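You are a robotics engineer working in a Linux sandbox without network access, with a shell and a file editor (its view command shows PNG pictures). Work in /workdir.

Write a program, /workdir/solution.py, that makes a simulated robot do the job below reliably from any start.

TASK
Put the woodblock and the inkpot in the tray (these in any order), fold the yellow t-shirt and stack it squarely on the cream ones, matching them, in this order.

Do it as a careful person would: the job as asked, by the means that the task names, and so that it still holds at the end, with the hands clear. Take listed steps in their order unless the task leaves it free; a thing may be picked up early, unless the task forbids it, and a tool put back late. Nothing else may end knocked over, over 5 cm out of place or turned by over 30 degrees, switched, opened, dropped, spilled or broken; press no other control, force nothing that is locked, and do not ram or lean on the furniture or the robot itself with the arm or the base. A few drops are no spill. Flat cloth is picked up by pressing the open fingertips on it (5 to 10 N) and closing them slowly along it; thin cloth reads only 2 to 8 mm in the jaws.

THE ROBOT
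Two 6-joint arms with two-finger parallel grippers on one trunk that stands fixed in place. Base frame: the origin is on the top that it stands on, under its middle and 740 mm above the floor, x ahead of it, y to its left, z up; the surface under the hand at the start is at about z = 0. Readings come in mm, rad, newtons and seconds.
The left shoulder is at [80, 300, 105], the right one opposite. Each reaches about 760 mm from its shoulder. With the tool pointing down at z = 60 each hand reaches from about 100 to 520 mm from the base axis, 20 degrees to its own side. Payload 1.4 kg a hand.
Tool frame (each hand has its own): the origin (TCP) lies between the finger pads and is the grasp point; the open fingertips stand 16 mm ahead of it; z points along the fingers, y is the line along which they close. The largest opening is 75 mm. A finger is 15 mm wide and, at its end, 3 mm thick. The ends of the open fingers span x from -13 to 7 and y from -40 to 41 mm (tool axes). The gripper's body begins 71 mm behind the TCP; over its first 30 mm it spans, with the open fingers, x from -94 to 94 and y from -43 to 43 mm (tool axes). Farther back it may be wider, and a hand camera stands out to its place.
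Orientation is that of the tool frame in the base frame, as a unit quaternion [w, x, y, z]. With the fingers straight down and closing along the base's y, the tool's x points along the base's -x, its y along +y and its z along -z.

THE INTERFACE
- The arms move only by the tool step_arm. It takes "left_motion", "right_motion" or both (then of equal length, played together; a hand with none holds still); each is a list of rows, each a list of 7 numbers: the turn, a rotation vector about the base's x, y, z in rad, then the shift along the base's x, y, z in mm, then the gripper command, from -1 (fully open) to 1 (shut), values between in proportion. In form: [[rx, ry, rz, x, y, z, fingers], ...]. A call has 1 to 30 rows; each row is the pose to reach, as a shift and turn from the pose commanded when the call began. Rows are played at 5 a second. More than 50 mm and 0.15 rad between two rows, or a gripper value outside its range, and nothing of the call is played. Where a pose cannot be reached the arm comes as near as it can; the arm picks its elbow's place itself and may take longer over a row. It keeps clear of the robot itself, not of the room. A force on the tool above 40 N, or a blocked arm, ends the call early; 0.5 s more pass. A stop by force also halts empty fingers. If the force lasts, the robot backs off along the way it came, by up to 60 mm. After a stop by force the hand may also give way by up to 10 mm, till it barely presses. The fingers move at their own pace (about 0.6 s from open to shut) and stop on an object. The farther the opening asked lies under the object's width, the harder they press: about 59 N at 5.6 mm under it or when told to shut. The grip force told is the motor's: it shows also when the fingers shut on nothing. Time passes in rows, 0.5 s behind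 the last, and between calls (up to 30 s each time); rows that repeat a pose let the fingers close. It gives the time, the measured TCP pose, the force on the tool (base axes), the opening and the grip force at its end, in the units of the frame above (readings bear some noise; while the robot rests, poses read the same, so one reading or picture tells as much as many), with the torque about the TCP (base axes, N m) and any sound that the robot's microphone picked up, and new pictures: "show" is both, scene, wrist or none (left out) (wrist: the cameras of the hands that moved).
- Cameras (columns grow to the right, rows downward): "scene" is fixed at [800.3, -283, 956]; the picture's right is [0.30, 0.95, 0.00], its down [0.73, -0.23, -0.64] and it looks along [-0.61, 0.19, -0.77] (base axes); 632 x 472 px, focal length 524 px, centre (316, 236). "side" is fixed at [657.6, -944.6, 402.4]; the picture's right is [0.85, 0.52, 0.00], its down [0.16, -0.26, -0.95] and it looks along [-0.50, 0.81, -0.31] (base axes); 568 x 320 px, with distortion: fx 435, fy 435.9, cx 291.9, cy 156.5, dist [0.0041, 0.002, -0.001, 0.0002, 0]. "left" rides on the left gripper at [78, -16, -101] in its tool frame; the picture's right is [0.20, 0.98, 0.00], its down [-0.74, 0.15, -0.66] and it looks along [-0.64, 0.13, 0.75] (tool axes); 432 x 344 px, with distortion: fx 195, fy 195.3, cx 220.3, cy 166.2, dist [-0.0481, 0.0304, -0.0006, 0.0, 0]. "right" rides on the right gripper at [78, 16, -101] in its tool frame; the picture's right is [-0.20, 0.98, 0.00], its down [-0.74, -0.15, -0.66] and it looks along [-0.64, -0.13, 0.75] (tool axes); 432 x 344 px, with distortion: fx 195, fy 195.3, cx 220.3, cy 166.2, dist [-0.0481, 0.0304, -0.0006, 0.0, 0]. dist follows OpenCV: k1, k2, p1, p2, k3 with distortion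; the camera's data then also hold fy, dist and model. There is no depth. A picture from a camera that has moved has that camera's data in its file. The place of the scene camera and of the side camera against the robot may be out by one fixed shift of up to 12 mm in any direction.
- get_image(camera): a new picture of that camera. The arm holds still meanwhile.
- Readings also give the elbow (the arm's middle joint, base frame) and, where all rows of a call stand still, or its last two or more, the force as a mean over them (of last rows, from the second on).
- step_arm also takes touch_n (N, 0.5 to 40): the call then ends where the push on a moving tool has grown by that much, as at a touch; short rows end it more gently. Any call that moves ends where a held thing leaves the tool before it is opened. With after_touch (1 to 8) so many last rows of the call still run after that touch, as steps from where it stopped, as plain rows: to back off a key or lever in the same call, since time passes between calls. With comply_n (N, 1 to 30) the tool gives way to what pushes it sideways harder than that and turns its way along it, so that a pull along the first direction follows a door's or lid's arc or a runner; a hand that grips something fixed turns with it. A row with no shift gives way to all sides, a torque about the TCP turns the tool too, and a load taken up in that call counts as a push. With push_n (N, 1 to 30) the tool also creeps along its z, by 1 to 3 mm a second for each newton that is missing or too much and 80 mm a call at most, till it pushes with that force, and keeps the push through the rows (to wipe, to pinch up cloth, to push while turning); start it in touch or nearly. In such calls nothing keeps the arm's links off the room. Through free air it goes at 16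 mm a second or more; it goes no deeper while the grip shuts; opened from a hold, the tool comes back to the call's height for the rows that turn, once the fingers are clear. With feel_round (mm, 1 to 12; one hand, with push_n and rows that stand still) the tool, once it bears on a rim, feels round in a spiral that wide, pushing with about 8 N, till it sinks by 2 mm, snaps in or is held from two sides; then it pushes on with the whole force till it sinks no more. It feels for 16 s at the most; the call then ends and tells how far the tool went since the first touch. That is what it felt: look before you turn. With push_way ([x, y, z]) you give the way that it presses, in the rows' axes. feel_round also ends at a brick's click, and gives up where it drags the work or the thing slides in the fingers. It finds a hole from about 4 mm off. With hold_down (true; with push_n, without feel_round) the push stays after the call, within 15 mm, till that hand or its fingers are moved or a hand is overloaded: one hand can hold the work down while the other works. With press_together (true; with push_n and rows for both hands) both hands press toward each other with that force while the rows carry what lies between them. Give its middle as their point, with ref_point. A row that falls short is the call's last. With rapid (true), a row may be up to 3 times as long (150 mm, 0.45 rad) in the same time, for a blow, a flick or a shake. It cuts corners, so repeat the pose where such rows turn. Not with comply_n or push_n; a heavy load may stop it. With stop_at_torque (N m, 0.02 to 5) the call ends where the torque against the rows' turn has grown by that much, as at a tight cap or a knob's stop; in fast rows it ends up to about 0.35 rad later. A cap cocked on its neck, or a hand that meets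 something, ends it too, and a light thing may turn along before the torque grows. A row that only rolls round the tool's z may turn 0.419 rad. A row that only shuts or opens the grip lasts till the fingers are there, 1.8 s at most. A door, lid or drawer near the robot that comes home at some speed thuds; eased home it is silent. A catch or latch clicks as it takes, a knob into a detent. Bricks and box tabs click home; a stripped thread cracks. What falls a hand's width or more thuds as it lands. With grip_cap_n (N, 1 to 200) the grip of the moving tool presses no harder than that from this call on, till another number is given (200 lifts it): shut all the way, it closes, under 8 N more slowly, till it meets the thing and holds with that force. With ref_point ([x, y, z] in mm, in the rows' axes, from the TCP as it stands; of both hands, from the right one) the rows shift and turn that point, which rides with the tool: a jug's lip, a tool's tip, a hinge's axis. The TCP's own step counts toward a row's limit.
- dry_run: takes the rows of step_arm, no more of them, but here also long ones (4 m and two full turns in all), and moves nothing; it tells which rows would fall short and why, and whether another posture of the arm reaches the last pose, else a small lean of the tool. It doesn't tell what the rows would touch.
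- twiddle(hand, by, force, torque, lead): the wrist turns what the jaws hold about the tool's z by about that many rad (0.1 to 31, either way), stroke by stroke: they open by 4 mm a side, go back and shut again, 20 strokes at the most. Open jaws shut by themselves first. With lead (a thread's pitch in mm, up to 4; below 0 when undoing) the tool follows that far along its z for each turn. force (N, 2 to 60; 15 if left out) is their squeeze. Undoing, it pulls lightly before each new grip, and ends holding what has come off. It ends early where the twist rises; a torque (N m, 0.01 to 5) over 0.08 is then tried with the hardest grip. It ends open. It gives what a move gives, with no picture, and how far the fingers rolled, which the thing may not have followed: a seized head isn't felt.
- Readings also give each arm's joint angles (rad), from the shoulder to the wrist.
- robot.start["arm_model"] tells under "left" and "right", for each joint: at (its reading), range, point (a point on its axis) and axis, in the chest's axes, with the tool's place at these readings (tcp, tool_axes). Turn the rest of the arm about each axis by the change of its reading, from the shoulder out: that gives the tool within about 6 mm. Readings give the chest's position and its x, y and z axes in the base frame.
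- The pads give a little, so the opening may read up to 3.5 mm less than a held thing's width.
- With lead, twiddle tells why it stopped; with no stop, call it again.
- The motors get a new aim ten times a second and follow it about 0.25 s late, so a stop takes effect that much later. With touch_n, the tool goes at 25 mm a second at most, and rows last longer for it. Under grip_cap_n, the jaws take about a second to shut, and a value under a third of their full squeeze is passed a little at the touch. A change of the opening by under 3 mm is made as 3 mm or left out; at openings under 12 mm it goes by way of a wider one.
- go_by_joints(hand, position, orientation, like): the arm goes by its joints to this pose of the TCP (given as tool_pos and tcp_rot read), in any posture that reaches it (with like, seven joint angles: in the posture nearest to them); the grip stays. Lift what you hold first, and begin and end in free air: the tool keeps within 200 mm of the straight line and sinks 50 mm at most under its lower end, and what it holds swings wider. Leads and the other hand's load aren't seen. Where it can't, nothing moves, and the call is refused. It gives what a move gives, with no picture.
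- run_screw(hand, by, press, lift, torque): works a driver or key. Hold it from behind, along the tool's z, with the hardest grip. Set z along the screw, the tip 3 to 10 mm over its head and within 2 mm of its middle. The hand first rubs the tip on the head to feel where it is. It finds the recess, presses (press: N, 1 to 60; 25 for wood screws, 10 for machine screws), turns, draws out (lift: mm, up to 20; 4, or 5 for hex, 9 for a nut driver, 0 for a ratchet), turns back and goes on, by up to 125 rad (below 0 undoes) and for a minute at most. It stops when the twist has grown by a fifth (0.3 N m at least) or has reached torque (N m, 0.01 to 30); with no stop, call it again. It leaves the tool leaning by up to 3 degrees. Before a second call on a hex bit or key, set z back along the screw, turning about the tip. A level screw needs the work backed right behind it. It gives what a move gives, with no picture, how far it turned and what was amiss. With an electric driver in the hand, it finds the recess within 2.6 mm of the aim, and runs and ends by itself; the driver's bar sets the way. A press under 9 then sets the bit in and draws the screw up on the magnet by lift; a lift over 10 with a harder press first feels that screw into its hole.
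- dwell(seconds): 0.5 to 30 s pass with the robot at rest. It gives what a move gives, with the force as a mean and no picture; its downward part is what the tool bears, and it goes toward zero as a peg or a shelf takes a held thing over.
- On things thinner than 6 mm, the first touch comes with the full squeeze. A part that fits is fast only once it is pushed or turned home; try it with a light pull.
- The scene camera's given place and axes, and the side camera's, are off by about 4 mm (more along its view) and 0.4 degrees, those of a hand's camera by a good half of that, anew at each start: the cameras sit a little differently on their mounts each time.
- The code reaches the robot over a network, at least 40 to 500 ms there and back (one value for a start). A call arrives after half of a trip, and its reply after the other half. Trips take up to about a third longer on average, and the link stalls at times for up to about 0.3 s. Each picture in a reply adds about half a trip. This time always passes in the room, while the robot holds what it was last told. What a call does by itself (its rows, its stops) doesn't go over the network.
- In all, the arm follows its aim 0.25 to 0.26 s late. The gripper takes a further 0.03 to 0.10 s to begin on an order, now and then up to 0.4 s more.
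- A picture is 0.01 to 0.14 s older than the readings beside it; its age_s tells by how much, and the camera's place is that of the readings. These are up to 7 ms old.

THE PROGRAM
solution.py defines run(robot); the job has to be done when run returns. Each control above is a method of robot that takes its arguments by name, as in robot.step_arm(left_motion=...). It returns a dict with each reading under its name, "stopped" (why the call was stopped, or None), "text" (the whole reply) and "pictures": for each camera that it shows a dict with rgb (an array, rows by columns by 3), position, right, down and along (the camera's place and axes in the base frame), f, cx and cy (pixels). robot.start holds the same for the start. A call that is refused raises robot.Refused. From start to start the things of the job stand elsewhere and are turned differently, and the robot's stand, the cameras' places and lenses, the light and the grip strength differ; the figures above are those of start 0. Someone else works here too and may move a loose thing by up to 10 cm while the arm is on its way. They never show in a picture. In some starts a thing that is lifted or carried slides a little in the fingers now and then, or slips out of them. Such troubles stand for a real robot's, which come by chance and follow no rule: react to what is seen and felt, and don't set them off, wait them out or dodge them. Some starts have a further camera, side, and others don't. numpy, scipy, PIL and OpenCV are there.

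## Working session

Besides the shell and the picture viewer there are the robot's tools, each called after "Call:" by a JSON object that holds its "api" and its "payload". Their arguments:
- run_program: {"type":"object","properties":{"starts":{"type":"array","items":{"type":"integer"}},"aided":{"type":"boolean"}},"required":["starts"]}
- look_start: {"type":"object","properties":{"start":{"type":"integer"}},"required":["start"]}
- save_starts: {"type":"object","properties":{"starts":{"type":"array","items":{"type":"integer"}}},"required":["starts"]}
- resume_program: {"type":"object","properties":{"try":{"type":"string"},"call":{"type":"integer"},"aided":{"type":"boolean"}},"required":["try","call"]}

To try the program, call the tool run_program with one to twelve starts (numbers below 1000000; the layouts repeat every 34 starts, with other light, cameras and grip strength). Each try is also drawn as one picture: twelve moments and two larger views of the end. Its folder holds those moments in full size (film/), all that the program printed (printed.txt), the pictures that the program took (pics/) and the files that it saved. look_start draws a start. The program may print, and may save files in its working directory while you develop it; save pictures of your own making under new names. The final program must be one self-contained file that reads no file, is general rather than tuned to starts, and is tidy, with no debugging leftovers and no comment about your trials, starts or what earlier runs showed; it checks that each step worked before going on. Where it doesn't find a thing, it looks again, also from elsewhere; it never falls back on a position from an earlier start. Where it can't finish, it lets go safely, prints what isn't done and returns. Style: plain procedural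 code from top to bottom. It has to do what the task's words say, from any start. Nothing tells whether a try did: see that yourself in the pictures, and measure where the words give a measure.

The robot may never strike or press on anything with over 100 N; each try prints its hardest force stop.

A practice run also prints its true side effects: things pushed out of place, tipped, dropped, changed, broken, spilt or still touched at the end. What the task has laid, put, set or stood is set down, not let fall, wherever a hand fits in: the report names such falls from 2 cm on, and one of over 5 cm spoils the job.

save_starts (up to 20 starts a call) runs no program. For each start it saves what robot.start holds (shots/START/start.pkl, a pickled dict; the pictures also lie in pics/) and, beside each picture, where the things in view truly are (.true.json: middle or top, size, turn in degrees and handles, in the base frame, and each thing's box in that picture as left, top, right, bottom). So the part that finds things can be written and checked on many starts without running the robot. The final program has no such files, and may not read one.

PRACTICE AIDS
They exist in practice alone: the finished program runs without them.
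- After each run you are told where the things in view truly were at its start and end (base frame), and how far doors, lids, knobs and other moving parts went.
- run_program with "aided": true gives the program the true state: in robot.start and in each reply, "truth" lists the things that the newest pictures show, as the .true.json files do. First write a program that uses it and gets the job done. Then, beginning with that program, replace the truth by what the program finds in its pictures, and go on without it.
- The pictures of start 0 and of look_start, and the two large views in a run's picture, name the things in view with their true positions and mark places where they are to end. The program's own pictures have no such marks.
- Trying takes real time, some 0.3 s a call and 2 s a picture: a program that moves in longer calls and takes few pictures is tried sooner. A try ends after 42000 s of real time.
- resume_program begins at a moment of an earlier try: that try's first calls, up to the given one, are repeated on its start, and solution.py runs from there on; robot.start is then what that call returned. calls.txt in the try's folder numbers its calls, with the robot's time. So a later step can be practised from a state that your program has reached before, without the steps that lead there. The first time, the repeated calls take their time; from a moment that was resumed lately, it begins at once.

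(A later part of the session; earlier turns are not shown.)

```bash
cd /workdir; cat src/b_eyes.py src/d_things.py
```

```text
# ---------------------------------------------------------------- seeing

CELL = 2.0
CORNER = np.array([0.0, -840.0])
GRID = np.stack(np.meshgrid(np.arange(0, 680, CELL), np.arange(-840, 760, CELL), indexing="ij"), -1)
SQUARE = np.array([[-0.5, -0.5], [0.5, -0.5], [0.5, 0.5], [-0.5, 0.5]])
PILE_TOP, PILE_LENGTH, PILE_WIDTH, TRAY_FLOOR = 48.0, 229.0, 189.0, 10.0
# Each rigid thing's outline in its own frame, and the heights of its foot and its top.
SHAPES = {"tray": (SQUARE * [85, 180], 6.0, 28.0),
          "pile": (np.array([[-98, -55], [-86, -89], [103, -80], [108, 0], [103, 80], [-86, 89], [-98, 55]], float),
                   PILE_TOP, PILE_TOP),
          "inkpot": (21 * unit(np.arange(0, 360, 20)).T, 0.0, 40.0),
          "woodblock": (SQUARE * [48, 36], 0.0, 20.0)}
# The shirt's upper edge: how far it lies below the neck's points, at these distances from its middle.
EDGE_ACROSS, EDGE_BELOW = [0, 25, 40, 54, 67, 100, 140], [13, 12, 8, 0, 10, 29, 45]


def project(camera, points):
    """Pixels of points, and their depths."""
    rays = np.asarray(points, float) - camera["position"]
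    depth = rays @ camera["along"]
    x, y = (rays @ camera[axis] / np.maximum(depth, 1.0) for axis in ("right", "down"))
    x, y = np.clip(x, -3, 3), np.clip(y, -3, 3)
    if camera.get("dist") is not None:
        k1, k2, p1, p2, k3 = camera["dist"]
        r = np.minimum(x * x + y * y, 3.0)
        scale = 1 + r * (k1 + r * (k2 + r * k3))
        x, y = (x * scale + 2 * p1 * x * y + p2 * (r + 2 * x * x), y * scale + p1 * (r + 2 * y * y) + 2 * p2 * x * y)
    pixels = np.stack([camera["f"] * x + camera["cx"], camera.get("fy", camera["f"]) * y + camera["cy"]], -1)
    return pixels, depth


def at_height(points, z):
    points = np.asarray(points, float)
    return np.concatenate([points, np.broadcast_to(z, points.shape[:-1])[..., None]], -1)


def from_above(camera, image, z, grid=GRID):
    """An image of the camera's, drawn onto a level grid at height z; 0 where the camera does not look."""
    pixels, depth = project(camera, at_height(grid, z))
    pixels = np.where(depth[..., None] > 1, pixels, -9).astype(np.float32)
    return cv2.remap(image.astype(np.float32), pixels[..., 0], pixels[..., 1], cv2.INTER_LINEAR)


def read_map(image, points):
    """The values of a map at points on the table."""
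    cells = ((np.asarray(points) - CORNER) / CELL).astype(np.float32)
    flat = cells.reshape(-1, 2)
    flat = np.pad(flat, ((0, -len(flat) % 256), (0, 0))).reshape(-1, 256, 2)
    values = cv2.remap(image.astype(np.float32), flat[..., 1], flat[..., 0], cv2.INTER_LINEAR)
    return values.ravel()[:cells.size // 2].reshape(cells.shape[:-1])


def shadow_of(camera, balls, margin):
    """The pixels that these balls of an arm cover."""
    mask = np.zeros(camera["rgb"].shape[:2], np.uint8)
    pixels, depths = project(camera, balls)
    for pixel, depth, radius in zip(pixels, depths, RADII):
        if depth > radius:
            cv2.circle(mask, tuple(pixel.astype(int)), int(camera["f"] * (radius + margin) / depth), 1, -1)
    return mask > 0


def own_fingers(camera, hand):
    """The pixels of a hand's camera that show the hand itself."""
    mask = np.zeros(camera["rgb"].shape[:2], np.uint8)
    half = now[hand + "_grip_width"] / 2
    parts = [[(x, side * (half + y), z) for x, y, z in
              ((6, -1, 1), (6, 5, 1), (-13, -1, 1), (-13, 5, 1), (-80, -1, -80), (-80, 27, -80),
               (-2, -1, -80), (-2, 27, -75), (-2, 25, -62))] for side in (-1, 1)]
    parts.append([(x, y, z) for x in (-4, -90) for y in (-58, 58) for z in (-84, -150)])
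    for part in parts:
        pixels = project(camera, tip_of(hand) + np.array(part) @ tool_axes(hand).T)[0]
        cv2.fillConvexPoly(mask, cv2.convexHull(pixels.astype(np.int32)), 1)
    return cv2.dilate(mask, np.ones((7, 7), np.uint8)) > 0


def hues(camera):
    """A picture's colours as logarithms: red over green, green over blue, and green."""
    red, green, blue = np.moveaxis(np.log(cv2.GaussianBlur(camera["rgb"].astype(np.float32), (0, 0), 0.7) + 4), 2, 0)
    return np.stack([red - green, green - blue, green], -1)


def table_hues(camera):
    """The colour of the bare table in this camera, against which all other colours are judged."""
    samples = from_above(camera, hues(camera), 0.0, GRID[50:235:3, 210:720:3]).reshape(-1, 3)
    return np.median(samples[(abs(samples[:, :2] - [-0.03, 0.12]).max(1) < 0.2) & (samples[:, 2] > 4.3)], 0)


def look(name):
    """The newest picture of a camera, with its colours and the pixels that the arms leave free."""
    pictures = now.get("pictures") or {}
    camera = dict(pictures[name] if name in pictures else now["robot"].get_image(camera=name)["pictures"][name])
    camera["position"] = camera["position"] + now["scene shift"] * (name == "scene")
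    camera["warm"], camera["golden"], camera["bright"] = np.moveaxis(hues(camera) - now["table"][name], 2, 0)
    covered = [own_fingers(camera, hand) if hand == name else shadow_of(camera, balls_of(hand), 12) for hand in HANDS]
    camera["free"] = ~(covered[0] | covered[1])
    return camera


def likeness(camera, name):
    """+1 where a picture has this thing's colour, -1 where it has another, 0 where something is in the way."""
    warm, golden, bright = camera["warm"], camera["golden"], camera["bright"]
    margins = {"tray": (-golden - 0.24, -warm - 0.05),
               "pile": ((bright - 0.25) / 2, 0.11 - golden),
               "inkpot": (golden / 2 - warm - 0.12, golden + 0.06, -warm - 0.06),
               "woodblock": ((warm + golden - 0.18) / 2, warm + 0.08, golden - warm + 0.09),
               "shirt": (golden - 0.37, golden - 1.3 * warm - 0.14)}[name]
    score = np.clip(np.min(margins, 0) / 0.06, -1, 1)
    clear = camera["free"] & (likeness(camera, "inkpot") <= 0) if name == "tray" else camera["free"]
    return np.where(clear, score, np.maximum(score, 0) * (name != "pile"))


def fit_shape(camera, score, name, guess, lift):
    """The frame near guess in which a thing's silhouette best covers its colour, and the goodness of that fit."""
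    outline, foot, top = SHAPES[name]
    size = np.linalg.norm(outline, axis=1).max()
    cell = size / 70
    steps = np.arange(-130, 131) * cell
    seen = from_above(camera, score, top + lift, guess[:2] + np.stack(np.meshgrid(steps, steps, indexing="ij"), -1))
    eye = np.asarray(camera["position"])
    shrink = (eye[2] - top - lift) / (eye[2] - foot - lift)

    def masks(frame):
        corners = np.array([placed(frame, *corner) for corner in outline])
        for points in (corners, np.vstack([corners, eye[:2] + shrink * (corners - eye[:2])])):
            cells = np.round(16 * ((points - guess[:2])[:, ::-1] / cell + 130)).astype(np.int32)
            yield cv2.fillConvexPoly(np.zeros(seen.shape, np.uint8), cv2.convexHull(cells), 1, shift=4)

    on_top, on_sides = np.minimum(seen, 0) * 0.7, np.maximum(seen, 0.3 * seen)

    def cover(frame):
        return sum(cv2.mean(values, mask)[0] * cv2.countNonZero(mask)
                   for values, mask in zip((on_top, on_sides), masks(frame)))

    frames = [np.add(guess, [0, 0, turn]) for turn in (range(0, 180, 30) if name == "woodblock" else [0])]
    moves = np.vstack([np.zeros(3), np.eye(3), -np.eye(3)]) * [1, 1, 70 / size * (name != "inkpot")]
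    for step in np.repeat([8, 4, 2, 1], 5) * cell:
        frames = [max(frame + step * moves, key=cover) for frame in frames]
        frames = sorted(frames, key=cover)[-1 if step < 5 * cell else 0:]
    face, whole = masks(frames[-1])
    ring = cv2.dilate(whole, np.ones((41, 41))) - cv2.dilate(whole, np.ones((11, 11)))
    return frames[-1], cv2.mean(np.maximum(seen, 0), face)[0] - 2 * cv2.mean(np.maximum(seen, 0), ring)[0]


def find(name, camera, near=(330, 200), within=560, lift=0.0, misses=()):
    """The frame of a rigid thing that this picture shows near a place, or None; misses were tried in vain."""
    outline, _, top = SHAPES[name]
    score = likeness(camera, name)
    seen = np.maximum(from_above(camera, score, top + lift), 0)
    width = np.ptp(outline, axis=0).mean() / CELL
    response = cv2.blur(seen, (int(width),) * 2) - cv2.blur(seen, (int(2.5 * width),) * 2)
    response[np.linalg.norm(GRID - near[:2], axis=-1) > within] = 0
    fits = [(None, 0.35 if name == "tray" else 0.55)]
    for _ in range(3):
        peak = np.unravel_index(response.argmax(), response.shape)
        if response[peak] > 0.2:
            frame, goodness = fit_shape(camera, score, name, np.append(GRID[peak], 0), lift)
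            fits.append((frame, goodness - 0.2 * sum(np.linalg.norm(frame[:2] - miss[:2]) < 40 for miss in misses)))
        response[np.linalg.norm(GRID - GRID[peak], axis=-1) < 1.2 * width * CELL] = 0
    now.setdefault("fits", []).append((name, [round(fit[1], 2) for fit in fits[1:]]))
    return max(fits, key=lambda fit: fit[1])[0]


def outline_of(mask):
    """Points along the border of the largest patch of a map."""
    contours = cv2.findContours(mask.astype(np.uint8), cv2.RETR_EXTERNAL, cv2.CHAIN_APPROX_NONE)[0]
    return CORNER + CELL * max(contours, key=cv2.contourArea)[:, 0, ::-1] if contours else np.zeros((0, 2))


def shirt_map(camera, z):
    """The yellow shirt from above: +1 on it (its print too), -1 beside it, 0 where that is not seen."""
    seen = from_above(camera, likeness(camera, "shirt"), z)
    patch = np.zeros(seen.shape, np.uint8)
    outline = outline_of(cv2.morphologyEx((seen > 0.1).astype(np.uint8), cv2.MORPH_OPEN, np.ones((3, 3))))
    if len(outline) > 50:
        cv2.fillPoly(patch, [((outline - CORNER) / CELL)[:, ::-1].astype(np.int32)], 1)
    core, near = cv2.erode(patch, np.ones((3, 3))) > 0, cv2.dilate(patch, np.ones((5, 5))) > 0
    return np.where(core, 1, np.where(near, seen, -abs(seen))).astype(np.float32)


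def distance_to_edge(shirt):
    """Signed distance to the shirt's edge, positive outside."""
    inside = (shirt > 0).astype(np.uint8)
    return CELL * (cv2.distanceTransform(1 - inside, cv2.DIST_L2, 5) - cv2.distanceTransform(inside, cv2.DIST_L2, 5)
                   + inside - 0.5)


def find_collar(shirt, guess, doubt):
    """The misfit and the frame of the shirt's upper edge (between the neck's points, down the body) near a guess."""
    across = np.arange(-132.0, 133.0, 6.0)
    line = np.stack([np.interp(abs(across), EDGE_ACROSS, EDGE_BELOW), across], -1)
    weights = np.interp(abs(across), [70, 132], [1, 0.5])
    # The back of the neck may lie lower than it does on a flat shirt.
    leeway = np.interp(abs(across), [20, 50], [0.3, 1])
    distance = distance_to_edge(shirt)

    def misfit(frames):
        along = unit(frames[:, 2]).T[:, None]
        points = frames[:, None, :2] + line[:, :1] * along + line[:, 1:] * along[..., ::-1] * [-1, 1]
        beyond, outside = read_map(shirt, points - 9 * along), read_map(distance, points)
        errors = np.where(abs(beyond) < 0.05, 3, np.minimum(np.maximum(-outside, outside * leeway), 9))
        return (errors + 4 * (beyond > 0.5)) @ weights / weights.sum()

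    steps = np.stack(np.meshgrid(*[np.linspace(-1, 1, 25)] * 3), -1).reshape(-1, 3)
    frames = guess + steps * doubt
    for spread in (0.12, 0.02):
        costs = misfit(frames) + 0.6 * (((frames - guess) / doubt) ** 2).sum(1)
        frames = frames[costs.argmin()] + steps[::7] * spread * doubt
    return misfit(frames).min(), frames[misfit(frames).argmin()]


def edge_along(shirt, start, heading, length):
    """How far from start, going along heading, the shirt is first seen; nan where its edge is hidden."""
    steps = np.arange(0.0, length)
    values = read_map(shirt, start + steps[:, None] * unit(heading))
    first = np.argmax(values > 0.1)
    return steps[first] - 0.5 if first > 4 and values[first - 4] < -0.3 else np.nan


def end_of(shirt, heading, radius, near=None):
    """The middle of the cloth within radius of the shirt's farthest point along heading, or None."""
    points = GRID[shirt > 0]
    if near is not None:
        points = points[np.linalg.norm(points - near[:2], axis=1) < 70]
    if len(points) < 100:
        return None
    tip = points[np.argsort(points @ unit(heading))[-6:]].mean(0)
    return points[np.linalg.norm(points - tip, axis=1) < radius].mean(0)


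def inside_edge(shirt, point, inward, inset):
    """The point so far inside the shirt's edge, on the line through a point near it; that point if no edge is seen."""
    depth = edge_along(shirt, point - (inset + 25) * unit(inward), inward, 50)
    return point if np.isnan(depth) else point + (depth - 25) * unit(inward)


# ---------------------------------------------------------------- the things that go in the tray

GRIP_HEIGHT = {"inkpot": 13.0, "woodblock": 5.0}
SLOT = {"inkpot": -40.0, "woodblock": 40.0}


def locate(name, frame, length, width, misses=()):
    """Finds a thing in or near a rectangle: with the scene camera, else with the left hand's from several places."""
    found = find(name, clear_view(frame, length, width, 20), misses=misses)
    for y in frame[1] + np.array([0, -150, 150]):
        if found is None:
            spot = (330, np.clip(y, -50, 600), 230)
            move({"left": swing("left", spot, radial("left", spot), 75)}, 500, wait=1, show="wrist")
            found = find(name, look("left"), tip_of("left"), 330, misses=misses)
    if found is None:
        raise Trouble(f"the {name} is nowhere to be seen")
    return found


def grip_for(name, frame):
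    """The easiest yaw and lean for the left hand to take a thing with; a block rather by its narrow way."""
    if name == "inkpot":
        yaws = yaws_for("left", frame, radial("left", frame) + 90, 40)
    else:
        yaws = yaws_for("left", frame, frame[2] + 90, 0) + [(yaw, 0.6) for yaw, _ in yaws_for("left", frame, frame[2], 0)]
    return grip_options("left", (*frame[:2], GRIP_HEIGHT[name]), yaws)[0][1:3]


def pick_up(name, frame):
    """Closes in on a thing under the left hand's camera and grips it. Tells whether it holds it."""
    yaw, lean = grip_for(name, frame)
    way, height = swing("left", (*frame[:2], TRAVEL), yaw, 75), 62.0
    for _ in range(6):
        move({"left": way + [(*frame[:2], height, yaw)]}, 500 if way else 150, {"left": lean}, wait=1, show="wrist")
        seen = find(name, look("left"), tip_of("left"), 130)
        if seen is None:
            return False
        askew = 0 if name == "inkpot" else wrap(2 * (seen[2] - frame[2])) / 2
        steady = np.linalg.norm(seen[:2] - frame[:2]) < (35 if height > 30 else 10) and abs(askew) < 12
        if steady and height < 30:
            play({"left": [(tip_of("left"), tool_axes("left"), 0)] * 2}, grip_cap_n=40)
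            return 28 < now["left_grip_width"] < 54
        frame = seen
        if steady:
            yaw += askew
            way, height = [(*frame[:2], 55, yaw)], GRIP_HEIGHT[name]
        else:
            yaw, lean = grip_for(name, frame)
            way, height = [(*tip_of("left")[:2], 75), (*frame[:2], 75, yaw)], 62.0
    return False


def set_down(name, tray):
    """Carries what the left hand holds low over the table into the tray. Returns the tray as that hand sees it."""
    start = tip_of("left")
    z = start[2] + 40
    way = [(*start[:2], z - 20), (*start[:2], z), (*placed(tray, 15, 135), z)]
    for _ in range(3):
        slot = placed(tray, 0, SLOT[name])
        _, yaws, leans = best_grips({"left": grip_options("left", (*slot, z), yaws_for("left", slot, tray[2] + 90, 0))})
        way[-1:] = [(*point[:3], yaws["left"]) for point in way[-1:]]
        move({"left": way + [(*slot, z, yaws["left"])]}, 160, leans, wait=1, show="wrist")
        if now["left_grip_width"] < 20:
            return None
        seen = find("tray", look("left"), tip_of("left"), 160)
        if seen is None:
            break
        steady, tray, way = np.linalg.norm(seen[:2] - tray[:2]) < 35, seen, []
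        if steady:
            slot = placed(tray, 0, SLOT[name])
            move({"left": [(*slot, z), (*slot, start[2] + TRAY_FLOOR)]}, 80, leans, wait=1, show="wrist")
            let_go(["left"], now["left_grip_width"] + 13)
            return tray
    move({"left": [(*placed(tray, 15, 135), z), (*start[:2], z), start]}, 160, wait=1)
    return None


def stow(name, tray, pile):
    """Puts a thing in the tray. Returns the tray's frame as the left hand sees it."""
    misses = []
    beside = np.array([*placed(pile, 0, 230), pile[2]])
    frame = find(name, now["overview"])
    for _ in range(6):
        if frame is None:
            frame = locate(name, beside, 340, 260, misses)
        seen = set_down(name, tray) if pick_up(name, frame) else None
        if seen is None and now["opening"]["left"] > 0:
            misses.append(frame)
        if seen is None:
            let_go(["left"], 75)
            tray = locate("tray", tray, 140, 240)
        elif find(name, look("left"), placed(seen, 0, SLOT[name]), 35, TRAY_FLOOR) is not None:
            return seen
        frame = None
    raise Trouble(f"the {name} could not be put in the tray")
```

```bash
cd /workdir; cat src/e_shirt.py src/f_run.py
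```

```text
# ---------------------------------------------------------------- the shirt

SHOULDER, FOLD_LINE = 135.0, 88.0
HEM, LENGTH = 37.0, 222.0
HOOK, SHIFT, SPEED = 0.0, 40.0, 220
END, FAR, TOUCH = 62, 112, 52


def see_shirt(frame, length, width, z):
    """A map of the shirt, which is expected within this rectangle."""
    shirt = shirt_map(clear_view(frame, length, width, z), z)
    if not (shirt > 0).any():
        raise Trouble("the shirt is nowhere to be seen")
    return shirt


def drag_out(pile):
    """Drags the heap by its sleeve toward the left arm, which draws the shoulders out. Returns where the sleeve ends."""
    heap = GRID[shirt_map(now["overview"], 20) > 0]
    middle = heap.mean(0) if len(heap) > 1000 else (260, pile[1] - 560)
    cuff = end_of(see_shirt((*middle, 0), 300, 340, 3), 108, 32)
    yaw = min(40, radial("right", cuff) + 105)
    leans = hover({"right": cuff}, {"right": [(yaw, 0)]}, 0, {"right": 34})
    closer = end_of(shirt_map(look("right"), 3), 108, 32, cuff)
    cuff = cuff if closer is None else closer
    pinch({"right": cuff}, 0, leans)
    goal = np.array([320, min(placed(pile, -63, -140)[1], max(cuff[1] + 310, -60))])
    first = cuff + 60 * unit(95 if cuff[0] > 230 or cuff[1] > -300 else 50)
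    second = (335, max(first[1] + 30, goal[1] - 130))
    leans = best_grips({"right": grip_options("right", (*goal, 8), [(yaw, 0)])})[2]
    carry({"right": [(*cuff, 134), (*first, 134), (*second, 134), (*(goal - [0, 45]), 125), (*goal, 8)],
           "left": [here("left"), here("left"), (290, max(goal[1] + 280, 220), 170, 0)]}, 250, leans=leans)
    let_go(["right"])
    return goal


def shoulder_point(shirt, collar, across):
    """A point just inside the shirt's upper edge, so far from its middle, and the heading from the edge inward."""
    inward = collar[2] - np.sign(across) * 25
    point = placed(collar, np.interp(abs(across), EDGE_ACROSS, EDGE_BELOW), across) + 8 * unit(inward)
    return inside_edge(shirt, point, inward, 8), inward


def shake_out(pile, sleeve):
    """Hangs the shirt by one sleeve and the other shoulder, and lays it down with its shoulders free."""
    shirt = see_shirt((sleeve[0] - 20, sleeve[1] - 220, 0), 260, 500, 4)
    misfit, collar = find_collar(shirt, np.array([*(sleeve - [95, 190]), -15]), np.array([60, 60, 35]))
    now.setdefault("notes", []).append(("collar1", misfit, collar))
    if misfit > 5:
        raise Trouble("the collar is not to be seen")
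    cuff = end_of(shirt, 90, 34)
    shoulder, inward = shoulder_point(shirt, collar, -SHOULDER)
    points = {"left": cuff, "right": shoulder}
    yaws = {"left": yaws_for("left", cuff, radial("left", cuff) + 90, 45), "right": yaws_for("right", shoulder, inward, 20)}
    leans = hover(points, yaws, 0, {"left": 45, "right": 32})
    closer = end_of(shirt_map(look("left"), 6), 90, 34, cuff)
    points = {"left": cuff if closer is None else closer,
              "right": inside_edge(shirt_map(look("right"), 4), shoulder, inward, 8)}
    pinch(points, 0, leans)
    span = np.linalg.norm(tip_of("left")[:2] - tip_of("right")[:2]) + 10
    frame = np.array([0, min(placed(pile, -110, -195)[1], SHOULDER) - SHOULDER, 0])
    paths = {"right": [(360, 440), (400, 300), (410, 240), (265 - HOOK, 14 + HOOK), (265, 10)],
             "left": [(360, 380), (410, 250), (430, 200), (300 - HOOK, 34 + HOOK), (315, 12)]}
    across = {"right": frame[1] - SHOULDER, "left": frame[1] - SHOULDER + np.sqrt(span ** 2 - 60 ** 2)}
    ways = {hand: [(x, across[hand], z) for x, z in paths[hand]] for hand in HANDS}
    carry({hand: [(*tip_of(hand)[:2], 80), ways[hand][0]] for hand in HANDS}, 300, wait=2, show="scene")
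    carry({hand: ways[hand][1:] for hand in HANDS}, SPEED, leans=leans)
    let_go(HANDS)
    return frame + [215, 0, 0]


def side_places(length, side):
    """Where the hands pinch the halved shirt, from its collar: on the line of the first side fold."""
    return {"left": (length - 27, side * FOLD_LINE), "right": (66, side * FOLD_LINE)}


def plan_halving(pile):
    """Where the halved shirt's collar is to lie and how high, and on which side it is then easiest to pinch."""
    options = []
    for side in (-1, 1):
        for shift, z, cost in ((SHIFT, PILE_TOP, 0), (SHIFT - 20, PILE_TOP, 0.4)):
            frame = np.array([*placed(pile, -LENGTH / 2, -side * shift), pile[2]])
            for hand, place in side_places(LENGTH, side).items():
                point = placed(frame, *place)
                easiest = grip_options(hand, (*point, z), yaws_for(hand, point, frame[2] + 90, 15))[0]
                cost += easiest[0] + (max(easiest[2] - 15, 0) / 15) ** 2
            options.append((cost, side, z, *frame))
    cost, side, z, *frame = min(options)
    if cost < 3:
        return np.array(frame), z, side
    return np.array([250, min(pile[1] - 340, 0), 0]), 0.0, -1


def fold_in_half(place, target, z):
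    """Hangs the shirt by its shoulders and lays it down at target, its lower half under its chest."""
    shirt = see_shirt(place + [70, 0, 0], 220, 460, 4)
    misfit, collar = find_collar(shirt, place, np.array([45, 35, 22]))
    now.setdefault("notes", []).append(("collar2", misfit, collar, place))
    if misfit > 6:
        raise Trouble("the collar is not to be seen")
    spots = {hand: shoulder_point(shirt, collar, across) for hand, across in zip(HANDS, (SHOULDER, -SHOULDER))}
    yaws = {}
    for hand, (point, inward) in spots.items():
        end = (*placed(target, *in_frame(collar, point)), z)
        yaws[hand] = [(yaw, cost + grip_options(hand, end, [(yaw + target[2] - collar[2], 0)])[0][0])
                      for yaw, cost in yaws_for(hand, point, inward, 25)]
    leans = hover({hand: spots[hand][0] for hand in HANDS}, yaws, 0, dict.fromkeys(HANDS, 32))
    pinch({hand: inside_edge(shirt_map(look(hand), 4), *spots[hand], 8) for hand in HANDS}, 0, leans)
    line = tip_of("left") - tip_of("right")
    half = np.linalg.norm(line[:2]) / 2 + 4
    yaws = {hand: here(hand)[3] + target[2] + 90 - heading_of(line) for hand in HANDS}
    places = {"left": (0, half), "right": (0, -half)}
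    hang = together(target, places, yaws, [(HEM + 5, 0, z + 400)])
    rise = {hand: [(*tip_of(hand)[:2], 90), (370, tip_of(hand)[1], 400), (370, hang[hand][0][1], z + 420)]
            for hand in HANDS}
    carry({hand: rise[hand] + hang[hand] for hand in HANDS}, 300, wait=2, show="scene")
    carry(together(target, places, yaws, [(HEM + 20, 0, z + 362), (LENGTH + 40, 0, z + 172)]), SPEED, wait=1, show="scene")
    back = together(target, places, yaws, [(LENGTH + 30, 0, z + 166), (66, 0, z + 28)])
    leans = best_grips({hand: grip_options(hand, back[hand][-1][:3], [(yaws[hand], 0)]) for hand in HANDS})[2]
    carry(back, SPEED, leans=leans)
    carry(together(target, places, yaws, [(48, 0, z + 8)]), 100, leans=leans, show="wrist")
    line = (*(tip_of("left") + tip_of("right"))[:2] / 2, heading_of(tip_of("left") - tip_of("right")) - 90)
    let_go(HANDS)
    return np.array([*placed(line, -48, 0), line[2]])


def fold_sides(place, z, side, pile):
    """Hangs the halved shirt by the line of one side fold and lays it on the pile, both sides under its middle."""
    shirt = see_shirt((*placed(place, LENGTH / 2, 0), place[2]), 280, 360, z + 10)
    misfit, collar = find_collar(shirt, place, np.array([25, 20, 10]))
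    now.setdefault("notes", []).append(("collar3", misfit, collar, place))
    collar = place + (collar - place) * [0.7, 0.5, 0.25] * (misfit < 3.5)
    lengths = [300 - edge_along(shirt, placed(collar, 300, side * across), collar[2] + 180, 160) for across in (0, 60, 90)]
    length = np.nanmedian(lengths + [LENGTH])
    now.setdefault("notes", []).append(("lengths", lengths))
    places = side_places(length, side)
    for hand in HANDS:
        point = {hand: placed(collar, *places[hand])}
        pinch(point, z, hover(point, {hand: yaws_for(hand, point[hand], collar[2] + 90, 15)}, z, {hand: 45}))
    yaws = {hand: here(hand)[3] + pile[2] - collar[2] for hand in HANDS}
    places = {hand: (along - length / 2 + np.sign(along - length / 2) * 2, 0) for hand, (along, _) in places.items()}
    path = [(0, side * across, PILE_TOP + height)
            for across, height in ((TOUCH + 23, 340), (TOUCH, 300), (-FAR, 162), (5 - FAR, 156), (END - 8, 28), (END, 12))]
    ways = together(pile, places, yaws, path)
    rise = together(collar, {hand: in_frame(collar, tip_of(hand)) for hand in HANDS}, yaws,
                    [(0, -20 * side, z + 100), (0, -50 * side, z + 300)])
    carry({hand: rise[hand] + ways[hand][:1] for hand in HANDS}, 250, wait=3, show="scene")
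    carry({hand: ways[hand][1:3] for hand in HANDS}, SPEED, wait=1, show="scene")
    carry({hand: ways[hand][3:5] for hand in HANDS}, SPEED)
    carry({hand: ways[hand][5:] for hand in HANDS}, 100, show="wrist")
    let_go(HANDS, 35)


def fold_shirt(pile):
    sleeve = drag_out(pile)
    place = shake_out(pile, sleeve)
    target, z, side = plan_halving(pile)
    now.setdefault("notes", []).append(("plan", target, z, side))
    place = fold_in_half(place, target, z)
    fold_sides(place, z, side, pile)
    now["pile"] = pile
    see_shirt(pile, 330, 300, PILE_TOP + 20)


# ---------------------------------------------------------------- the job

def survey(y):
    """Looks over the board, which is expected at y. Returns the frames of the tray and the pile."""
    now["overview"] = clear_view((330, y + 60, 0), 380, 420, 30)
    tray = find("tray", now["overview"])
    tray = locate("tray", (200, y, 0), 200, 300) if tray is None else tray
    pile = find("pile", now["overview"], placed(tray, 190, 0), 150)
    return tray, locate("pile", (*placed(tray, 190, 0), 0), 300, 300) if pile is None else pile


def run(robot):
    now.update(robot.start, robot=robot, scene=robot.start["pictures"]["scene"], opening=dict.fromkeys(HANDS, 75.0))
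    now["table"] = {name: table_hues(robot.start["pictures"][name]) for name in ("scene", *HANDS)}
    now["scene shift"] = np.zeros(3)
    left_to_do = ["put the inkpot in the tray", "put the woodblock in the tray", "fold and stack the shirt"]
    try:
        glimpse = find("tray", look("scene"))
        tray, pile = survey(60 if glimpse is None else glimpse[1])
        for name in SLOT:
            tray = stow(name, tray, pile)
            left_to_do.pop(0)
        play({"left": [(tip_of("left") + [0, 0, 10], tool_axes("left"), 60)]}, grip_cap_n=200)
        # The hand has seen the tray from close by, which shows how far the scene camera is out.
        seen, pile = survey(tray[1])
        shift = tray[:2] - seen[:2]
        now.setdefault("notes", []).append(("shift", shift, tray, pile))
        if np.linalg.norm(shift) < 40:
            now["scene shift"] = np.append(shift, 0)
            pile[:2] += shift
        fold_shirt(pile)
        left_to_do.pop(0)
    except (Trouble, robot.Refused) as trouble:
        print(f"Stopped: {trouble}. Not done: {'; '.join(left_to_do)}.")
```

```bash
cd /workdir; cat dev/var.py dev/spy.py dev/build.sh dev/pair.sh dev/sheet.py dev/strip.py dev/ctx.py; cat dev/util.py; ls runs dev; ls runs/007* | head -30
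```

```text
PILES={0:(359,42),3:(430,-12),9:(339,78),13:(382,62),19:(410,190),22:(389,-15),26:(387,58),24:(404,100),5:(415,97),11:(409,147),1:(431,231),8:(453,308)}
def truepile(): b=TRUTH['cream1'];return np.array([*b['centre'][:2],b['yaw']%180-90])
def before(spy):
    c=[TRUTH[n]['centre'] for n in('cream1',) if n in TRUTH] or [(0,0)];me=min(PILES,key=lambda k:np.hypot(*np.subtract(PILES[k],c[0][:2])));k=list(PILES).index(me)
    V=dict(HOOK=20*(k in(5,9)),SHOULDER=[135,135,135,120][k%4],SPEED=[220,140][k//2%2],FOLD_LINE=[84,84,74][k%3],END=[62,62,54][k%3]);globals().update(V);VAR.update(V,k=k);say('me',me,*V.values())
def report(t):
    y=TRUTH['yellow t-shirt'];c=in_frame(truepile(),y['corners']);say(t,c.min(0).round(),c.max(0).round(),in_frame(truepile(),y['neck']).round(),y['top_z'])
def after():
    if 'pile' not in now: return
    pile=now['pile'];side_look();report('end');p=placed(pile,70,0);move({'left':swing('left',(*p,200),radial('left',p),50)},500,show='wrist')
    if pile[1]>150 and VAR['k']!=4 or VAR['k']%2: return
    for a,b in((-50,70),(20,70),(85,70),(85,0),(85,-70),(20,-70),(-50,-70)):
        p=placed(pile,a,b);c,y,l=best_grips({'left':grip_options('left',(*p,58),[(radial('left',p),0)])})
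        move({'left':[(*tip_of('left')[:2],115),(*p,115,y['left'],30),(*p,56)]},300,l,wait=1)
    let_go(['left']);see_shirt(pile,330,300,68);side_look();report('patted')


# ---------------------------------------------------------------- practice logger
import pickle,time,os,sys
LOG=[];TRUTH={};TAG=['start'];VAR={}
class Spy:
    def __init__(s,robot): s.r=robot;s.Refused=robot.Refused;s.start=s.keep(robot.start,None)
    def keep(s,r,args):
        for x in r.get('truth') or []:
            n=x['name']
            if n=='tray' and 'top' in x: n='traytop'
            if n.startswith('folded'): n='cream%d'%(x['centre'][2]>30)
            TRUTH[n]=x
        q={k:v for k,v in r.items() if k!='pictures'};q['cams']={c:{k:v for k,v in p.items() if k!='rgb'} for c,p in (r.get('pictures') or {}).items()}
        if LOG: LOG[-1]['notes']=now.pop('notes',[])+now.pop('fits',[])
        LOG.append(dict(tag=TAG[0],args=args,r=q,wall=time.time(),strain=now.pop('strain',None),opening=dict(now.get('opening',{})),state={k:now[k] for k in('scene shift',) if k in now}))
        with open('log.pkl','wb') as f: pickle.dump(LOG,f)
        if r.get('stopped') or 'out of reach' in r.get('text',''): print('STOP',TAG[0],r.get('stopped'),[l[:120] for l in r['text'].split('\n') if 'out of reach' in l])
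        r={k:v for k,v in r.items() if k!='truth'};r.setdefault('pictures',{});return r
    def name(s):
        f=sys._getframe(2);ns=[]
        while f and f.f_code.co_name!='run': ns.append(f.f_code.co_name);f=f.f_back
        ns=[n for n in ns[::-1] if n not in('move','play','fold_shirt','main','side_look')];TAG[0]='.'.join(ns[:1]+ns[1:][-1:])
    def step_arm(s,**k):
        s.name();r=s.keep(s.r.step_arm(**k),k)
        if k.get('show')=='scene' and not any(now['opening'].values()) and 'side' in s.start['pictures'] and VAR.get('side',1): s.keep(s.r.get_image(camera='side'),{})
        return r
    def get_image(s,**k): s.name();return s.keep(s.r.get_image(**k),k)
def note(*a): now.setdefault('notes',[]).append(a)
def say(*a): note(*a);print(*[np.round(x,1) if isinstance(x,(float,np.ndarray,np.floating)) else x for x in a])
def side_look():
    if 'side' in now['robot'].start['pictures']: now['robot'].get_image(camera='side')
main=run
def run(robot):
    spy=Spy(robot)
    try:
        if 'before' in globals(): before(spy)
        main(spy)
        if 'after' in globals(): after()
    except Exception as e:
        import traceback;print('TROUBLE',repr(e)[:200],[t.lineno for t in traceback.extract_tb(e.__traceback__)])
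    LOG[-1]['notes']=now.pop('notes',[])+now.pop('fits',[])
    with open('log.pkl','wb') as f: pickle.dump(LOG,f)
#!/bin/bash
# build.sh [extra parts]: solution.py = src + extras
cd /workdir; cat src/[a-f]_*.py "$@" > solution.py; wc -l solution.py
#!/bin/bash
# pair.sh "env a" "starts a" "env b" "starts b"
cd /workdir; export Q=1
(eval "$1 OUT=/tmp/o0.png python3 dev/sim.py $2" >/tmp/a.txt 2>&1 & eval "$3 OUT=/tmp/o1.png python3 dev/sim.py $4" >/tmp/b.txt 2>&1; wait); cat /tmp/a.txt /tmp/b.txt | grep -v "strain {}"
[ -z "$NOCLOTH" ] && python3 -c "
import cv2,numpy as np
cv2.imwrite('/workdir/pics/m.png',np.vstack([cv2.imread('/tmp/o%d.png'%k) for k in (0,1)]))"
true
"""sheet.py run ids.. : top views of each stage"""
import sys;sys.path.insert(0,'/workdir/dev')
from ctx import *
g=parts('a','b');now=g['now'];run=int(sys.argv[1]);ims=[];labs=[]
def last(L,tag,cam): 
    k=[n for n,e in enumerate(L) if e['tag']==tag and cam in e['r']['cams']];return k
for i in map(int,sys.argv[2:]):
    L=util.log(run,i);p=pose(util.things(i)['cream1']);row=0
    for tag,z,mm,k in(('shake_out.clear_view',4,520,0),('fold_in_half.clear_view',4,520,0),('fold_in_half.carry',None,560,0),('fold_sides.clear_view',58,460,0),('fold_sides.carry',None,460,0),('see_shirt.clear_view',70,340,0)):
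        cam='side' if z is None and last(L,tag,'side') else 'scene';idx=last(L,tag,cam)
        if not idx: ims.append(np.zeros((320,320,3),np.uint8));labs.append('');continue
        e=at(g,run,i,idx[k]);c=now['pictures'][cam];y=[util.yel(x) for x in L[:idx[k]+1] if util.yel(x)][-1];t=np.array(y['centre'])
        if z==70: t=p
        ims.append(util.crop(c,t,mm,320) if z is None else util.topview(c,t[0]-mm/2,t[0]+mm/2,t[1]-mm/2,t[1]+mm/2,z,mm/320));labs.append('%d %s'%(i,tag[:14]))
mont(ims,'/workdir/pics/m.png',6,320,labs)
"""strip.py run tagprefix ids.. : crops of every side/scene picture from a tag on"""
import sys;sys.path.insert(0,'/workdir/dev')
from ctx import *
run=int(sys.argv[1]);pre=sys.argv[2];cam=sys.argv[3];mm=float(sys.argv[4]);ims=[];labs=[];N=0;rows=[]
for i in map(int,sys.argv[5:]):
    L=util.log(run,i);row=[]
    for n,e in enumerate(L):
        if any(e['tag'].startswith(p) for p in pre.split(',')) and cam in e['r']['cams']:
            c=pic(run,i,L,n,cam);y=[util.yel(x) for x in L[:n+1] if util.yel(x)][-1]
            row.append((util.crop(c,np.array(y['centre']),mm,380) if cam in('side','scene') else cv2.resize(c['rgb'][...,::-1],(380,380)),'%d %d %s'%(i,n,e['tag'][-12:])))
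    rows.append(row)
N=min(max(map(len,rows)),5)
for r in rows:
    r=r[:N]+[(np.zeros((380,380,3),np.uint8),'')]*(N-len(r));ims+=[x[0] for x in r];labs+=[x[1] for x in r]
mont(ims,'/workdir/pics/m.png',N,380,labs)
"""the program's functions, with the readings of a logged call"""
import sys;sys.path.insert(0,'/workdir/dev');import util,numpy as np,cv2,glob
from mont import mont
def prog(f='/workdir/solution.py'):
    g={};exec(compile(open(f).read(),f,'exec'),g);return g
def parts(*ns):
    g={};exec(compile(''.join(open(f).read() for n in ns for f in glob.glob('/workdir/src/%s_*.py'%n)),'parts','exec'),g);return g
def begin(g,s):
    now=g['now'];now.clear();now.update(s);now['opening']={'left':75.,'right':75.};now['scene']=s['pictures']['scene']
    if 'table_hues' in g: now['table']={c:g['table_hues'](s['pictures'][c]) for c in('scene','left','right')};now['scene shift']=np.zeros(3)
def pic(run,i,L,n,cam):
    fs=sorted(glob.glob(f'/workdir/runs/{run:03d}_start{i}/pics/*_{cam}.png'));k=sum(cam in e['r']['cams'] for e in L[:n])
    return dict(L[n]['r']['cams'][cam],rgb=cv2.imread(fs[k])[...,::-1].copy())
def at(g,run,i,tag,k=-1):
    """sets now[] to the state after that call; returns the log entry"""
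    L=util.log(run,i);idx=tag if isinstance(tag,int) else [n for n,e in enumerate(L) if e['tag']==tag and (e['r']['cams'] or 'left_tool_pos' in e['r'])][k];now=g['now']
    begin(g,dict(L[0]['r'],pictures={c:pic(run,i,L,0,c) for c in L[0]['r']['cams']}))
    for e in L[:idx+1]: now.update({a:b for a,b in e['r'].items() if a!='cams'})
    now['pictures']={c:pic(run,i,L,idx,c) for c in L[idx]['r']['cams']};now['opening']=L[idx].get('opening');now.update(L[idx].get('state',{}));return L[idx]
def pose(x,k=90): return np.array([*x['centre'][:2],x['yaw']%180-k])
import pickle,json,numpy as np,cv2
def proj(p,P):
    d=np.asarray(P,float)-np.array(p['position']);x=d@p['right'];y=d@p['down'];z=d@p['along']
    x,y=x/z,y/z
    if p.get('dist') is not None:
        k1,k2,p1,p2,k3=p['dist'];r=x*x+y*y;s=1+k1*r+k2*r*r+k3*r**3
        x,y=x*s+2*p1*x*y+p2*(r+2*x*x),y*s+p1*(r+2*y*y)+2*p2*x*y
    return np.stack([p['f']*x+p['cx'],p.get('fy',p['f'])*y+p['cy']],-1)
def start(i): return pickle.load(open(f'/workdir/shots/{i%34}/start.pkl','rb'))
def things(i):
    T={}
    for c in ['side','left','right','scene']:
        for x in json.load(open(f'/workdir/shots/{i%34}/pics/000_{c}.true.json'))['things']:
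            n=x['name']
            if n=='tray' and 'top' in x: n='traytop'
            if n.startswith('folded'): n='cream%d'%(x['centre'][2]>30)
            T[n]=x
    return T
def load(f):
    p=json.load(open(f[:-4]+'.json'));p['rgb']=cv2.imread(f)[...,::-1].copy()
    for k in ('position','right','down','along'):p[k]=np.array(p[k])
    return p
import glob
def topview(p,x0=0,x1=620,y0=-800,y1=200,z=3,s=1.):
    X,Y=np.meshgrid(np.arange(x0,x1,s),np.arange(y0,y1,s),indexing='ij')
    uv=proj(p,np.stack([X,Y,z+0*X],-1)).astype(np.float32)
    return cv2.remap(p['rgb'][...,::-1].copy(),uv[...,0],uv[...,1],cv2.INTER_CUBIC)
def log(run,i): return pickle.load(open(f'/workdir/runs/{run:03d}_start{i}/log.pkl','rb'))
def pics(run,i,tag,cam):
    """files of the pictures that camera took in calls with this tag"""
    L=log(run,i);fs=sorted(glob.glob(f'/workdir/runs/{run:03d}_start{i}/pics/*_{cam}.png'))
    tags=[e['tag'] for e in L if cam in e['r']['cams']]
    return [f for f,t in zip(fs,tags) if t==tag]
def yel(e): return ([x for x in e['r'].get('truth') or [] if x['name'].startswith('yel')] or [None])[0]
def crop(p,P,mm,n=480):
    u=proj(p,P);s=np.dot(np.array(P)-p['position'],p['along'])/p['f'];k=n/(mm/s)
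    return cv2.warpAffine(p['rgb'][...,::-1].copy(),np.array([[k,0,n/2-k*u[0]],[0,k,n/2-k*u[1]]]),(n,n),flags=cv2.INTER_CUBIC)
dev:
b_eyes006.py
build.sh
cloth.py
ctx.py
fake.py
jit.py
kin.py
lab.py
lib0.py
lib1.py
mont.py
p1.py
p2.py
p_probe006.py
pair.sh
probe006.py
r.sh
replay.py
sheet.py
sim.py
spy.py
strip.py
t1.py
t2.py
t3.py
t4.py
t5.py
t6.py
t7.py
t8.py
two.sh
util.py
var.py

runs:
003_start8
004_start0
004_start1
004_start10
004_start15
004_start17
004_start19
004_start22
004_start24
004_start28
004_start29
004_start6
004_start8
005_start0
005_start1
005_start11
005_start13
005_start15
005_start17
005_start19
005_start22
005_start28
005_start3
005_start6
005_start8
006_start1
006_start13
006_start15
006_start17
006_start18
006_start19
006_start24
006_start25
006_start26
006_start3
006_start6
006_start9
007_start34
007_start35
007_start37
007_start39
007_start42
007_start43
007_start45
007_start47
007_start53
007_start56
007_start58
007_start60
runs/007_start34:
calls.txt
film
film.png
log.pkl
pics
printed.txt
solution.py

runs/007_start35:
calls.txt
film
film.png
log.pkl
pics
printed.txt
solution.py

runs/007_start37:
calls.txt
film
film.png
log.pkl
pics
printed.txt
solution.py

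runs/007_start39:
calls.txt
film
```

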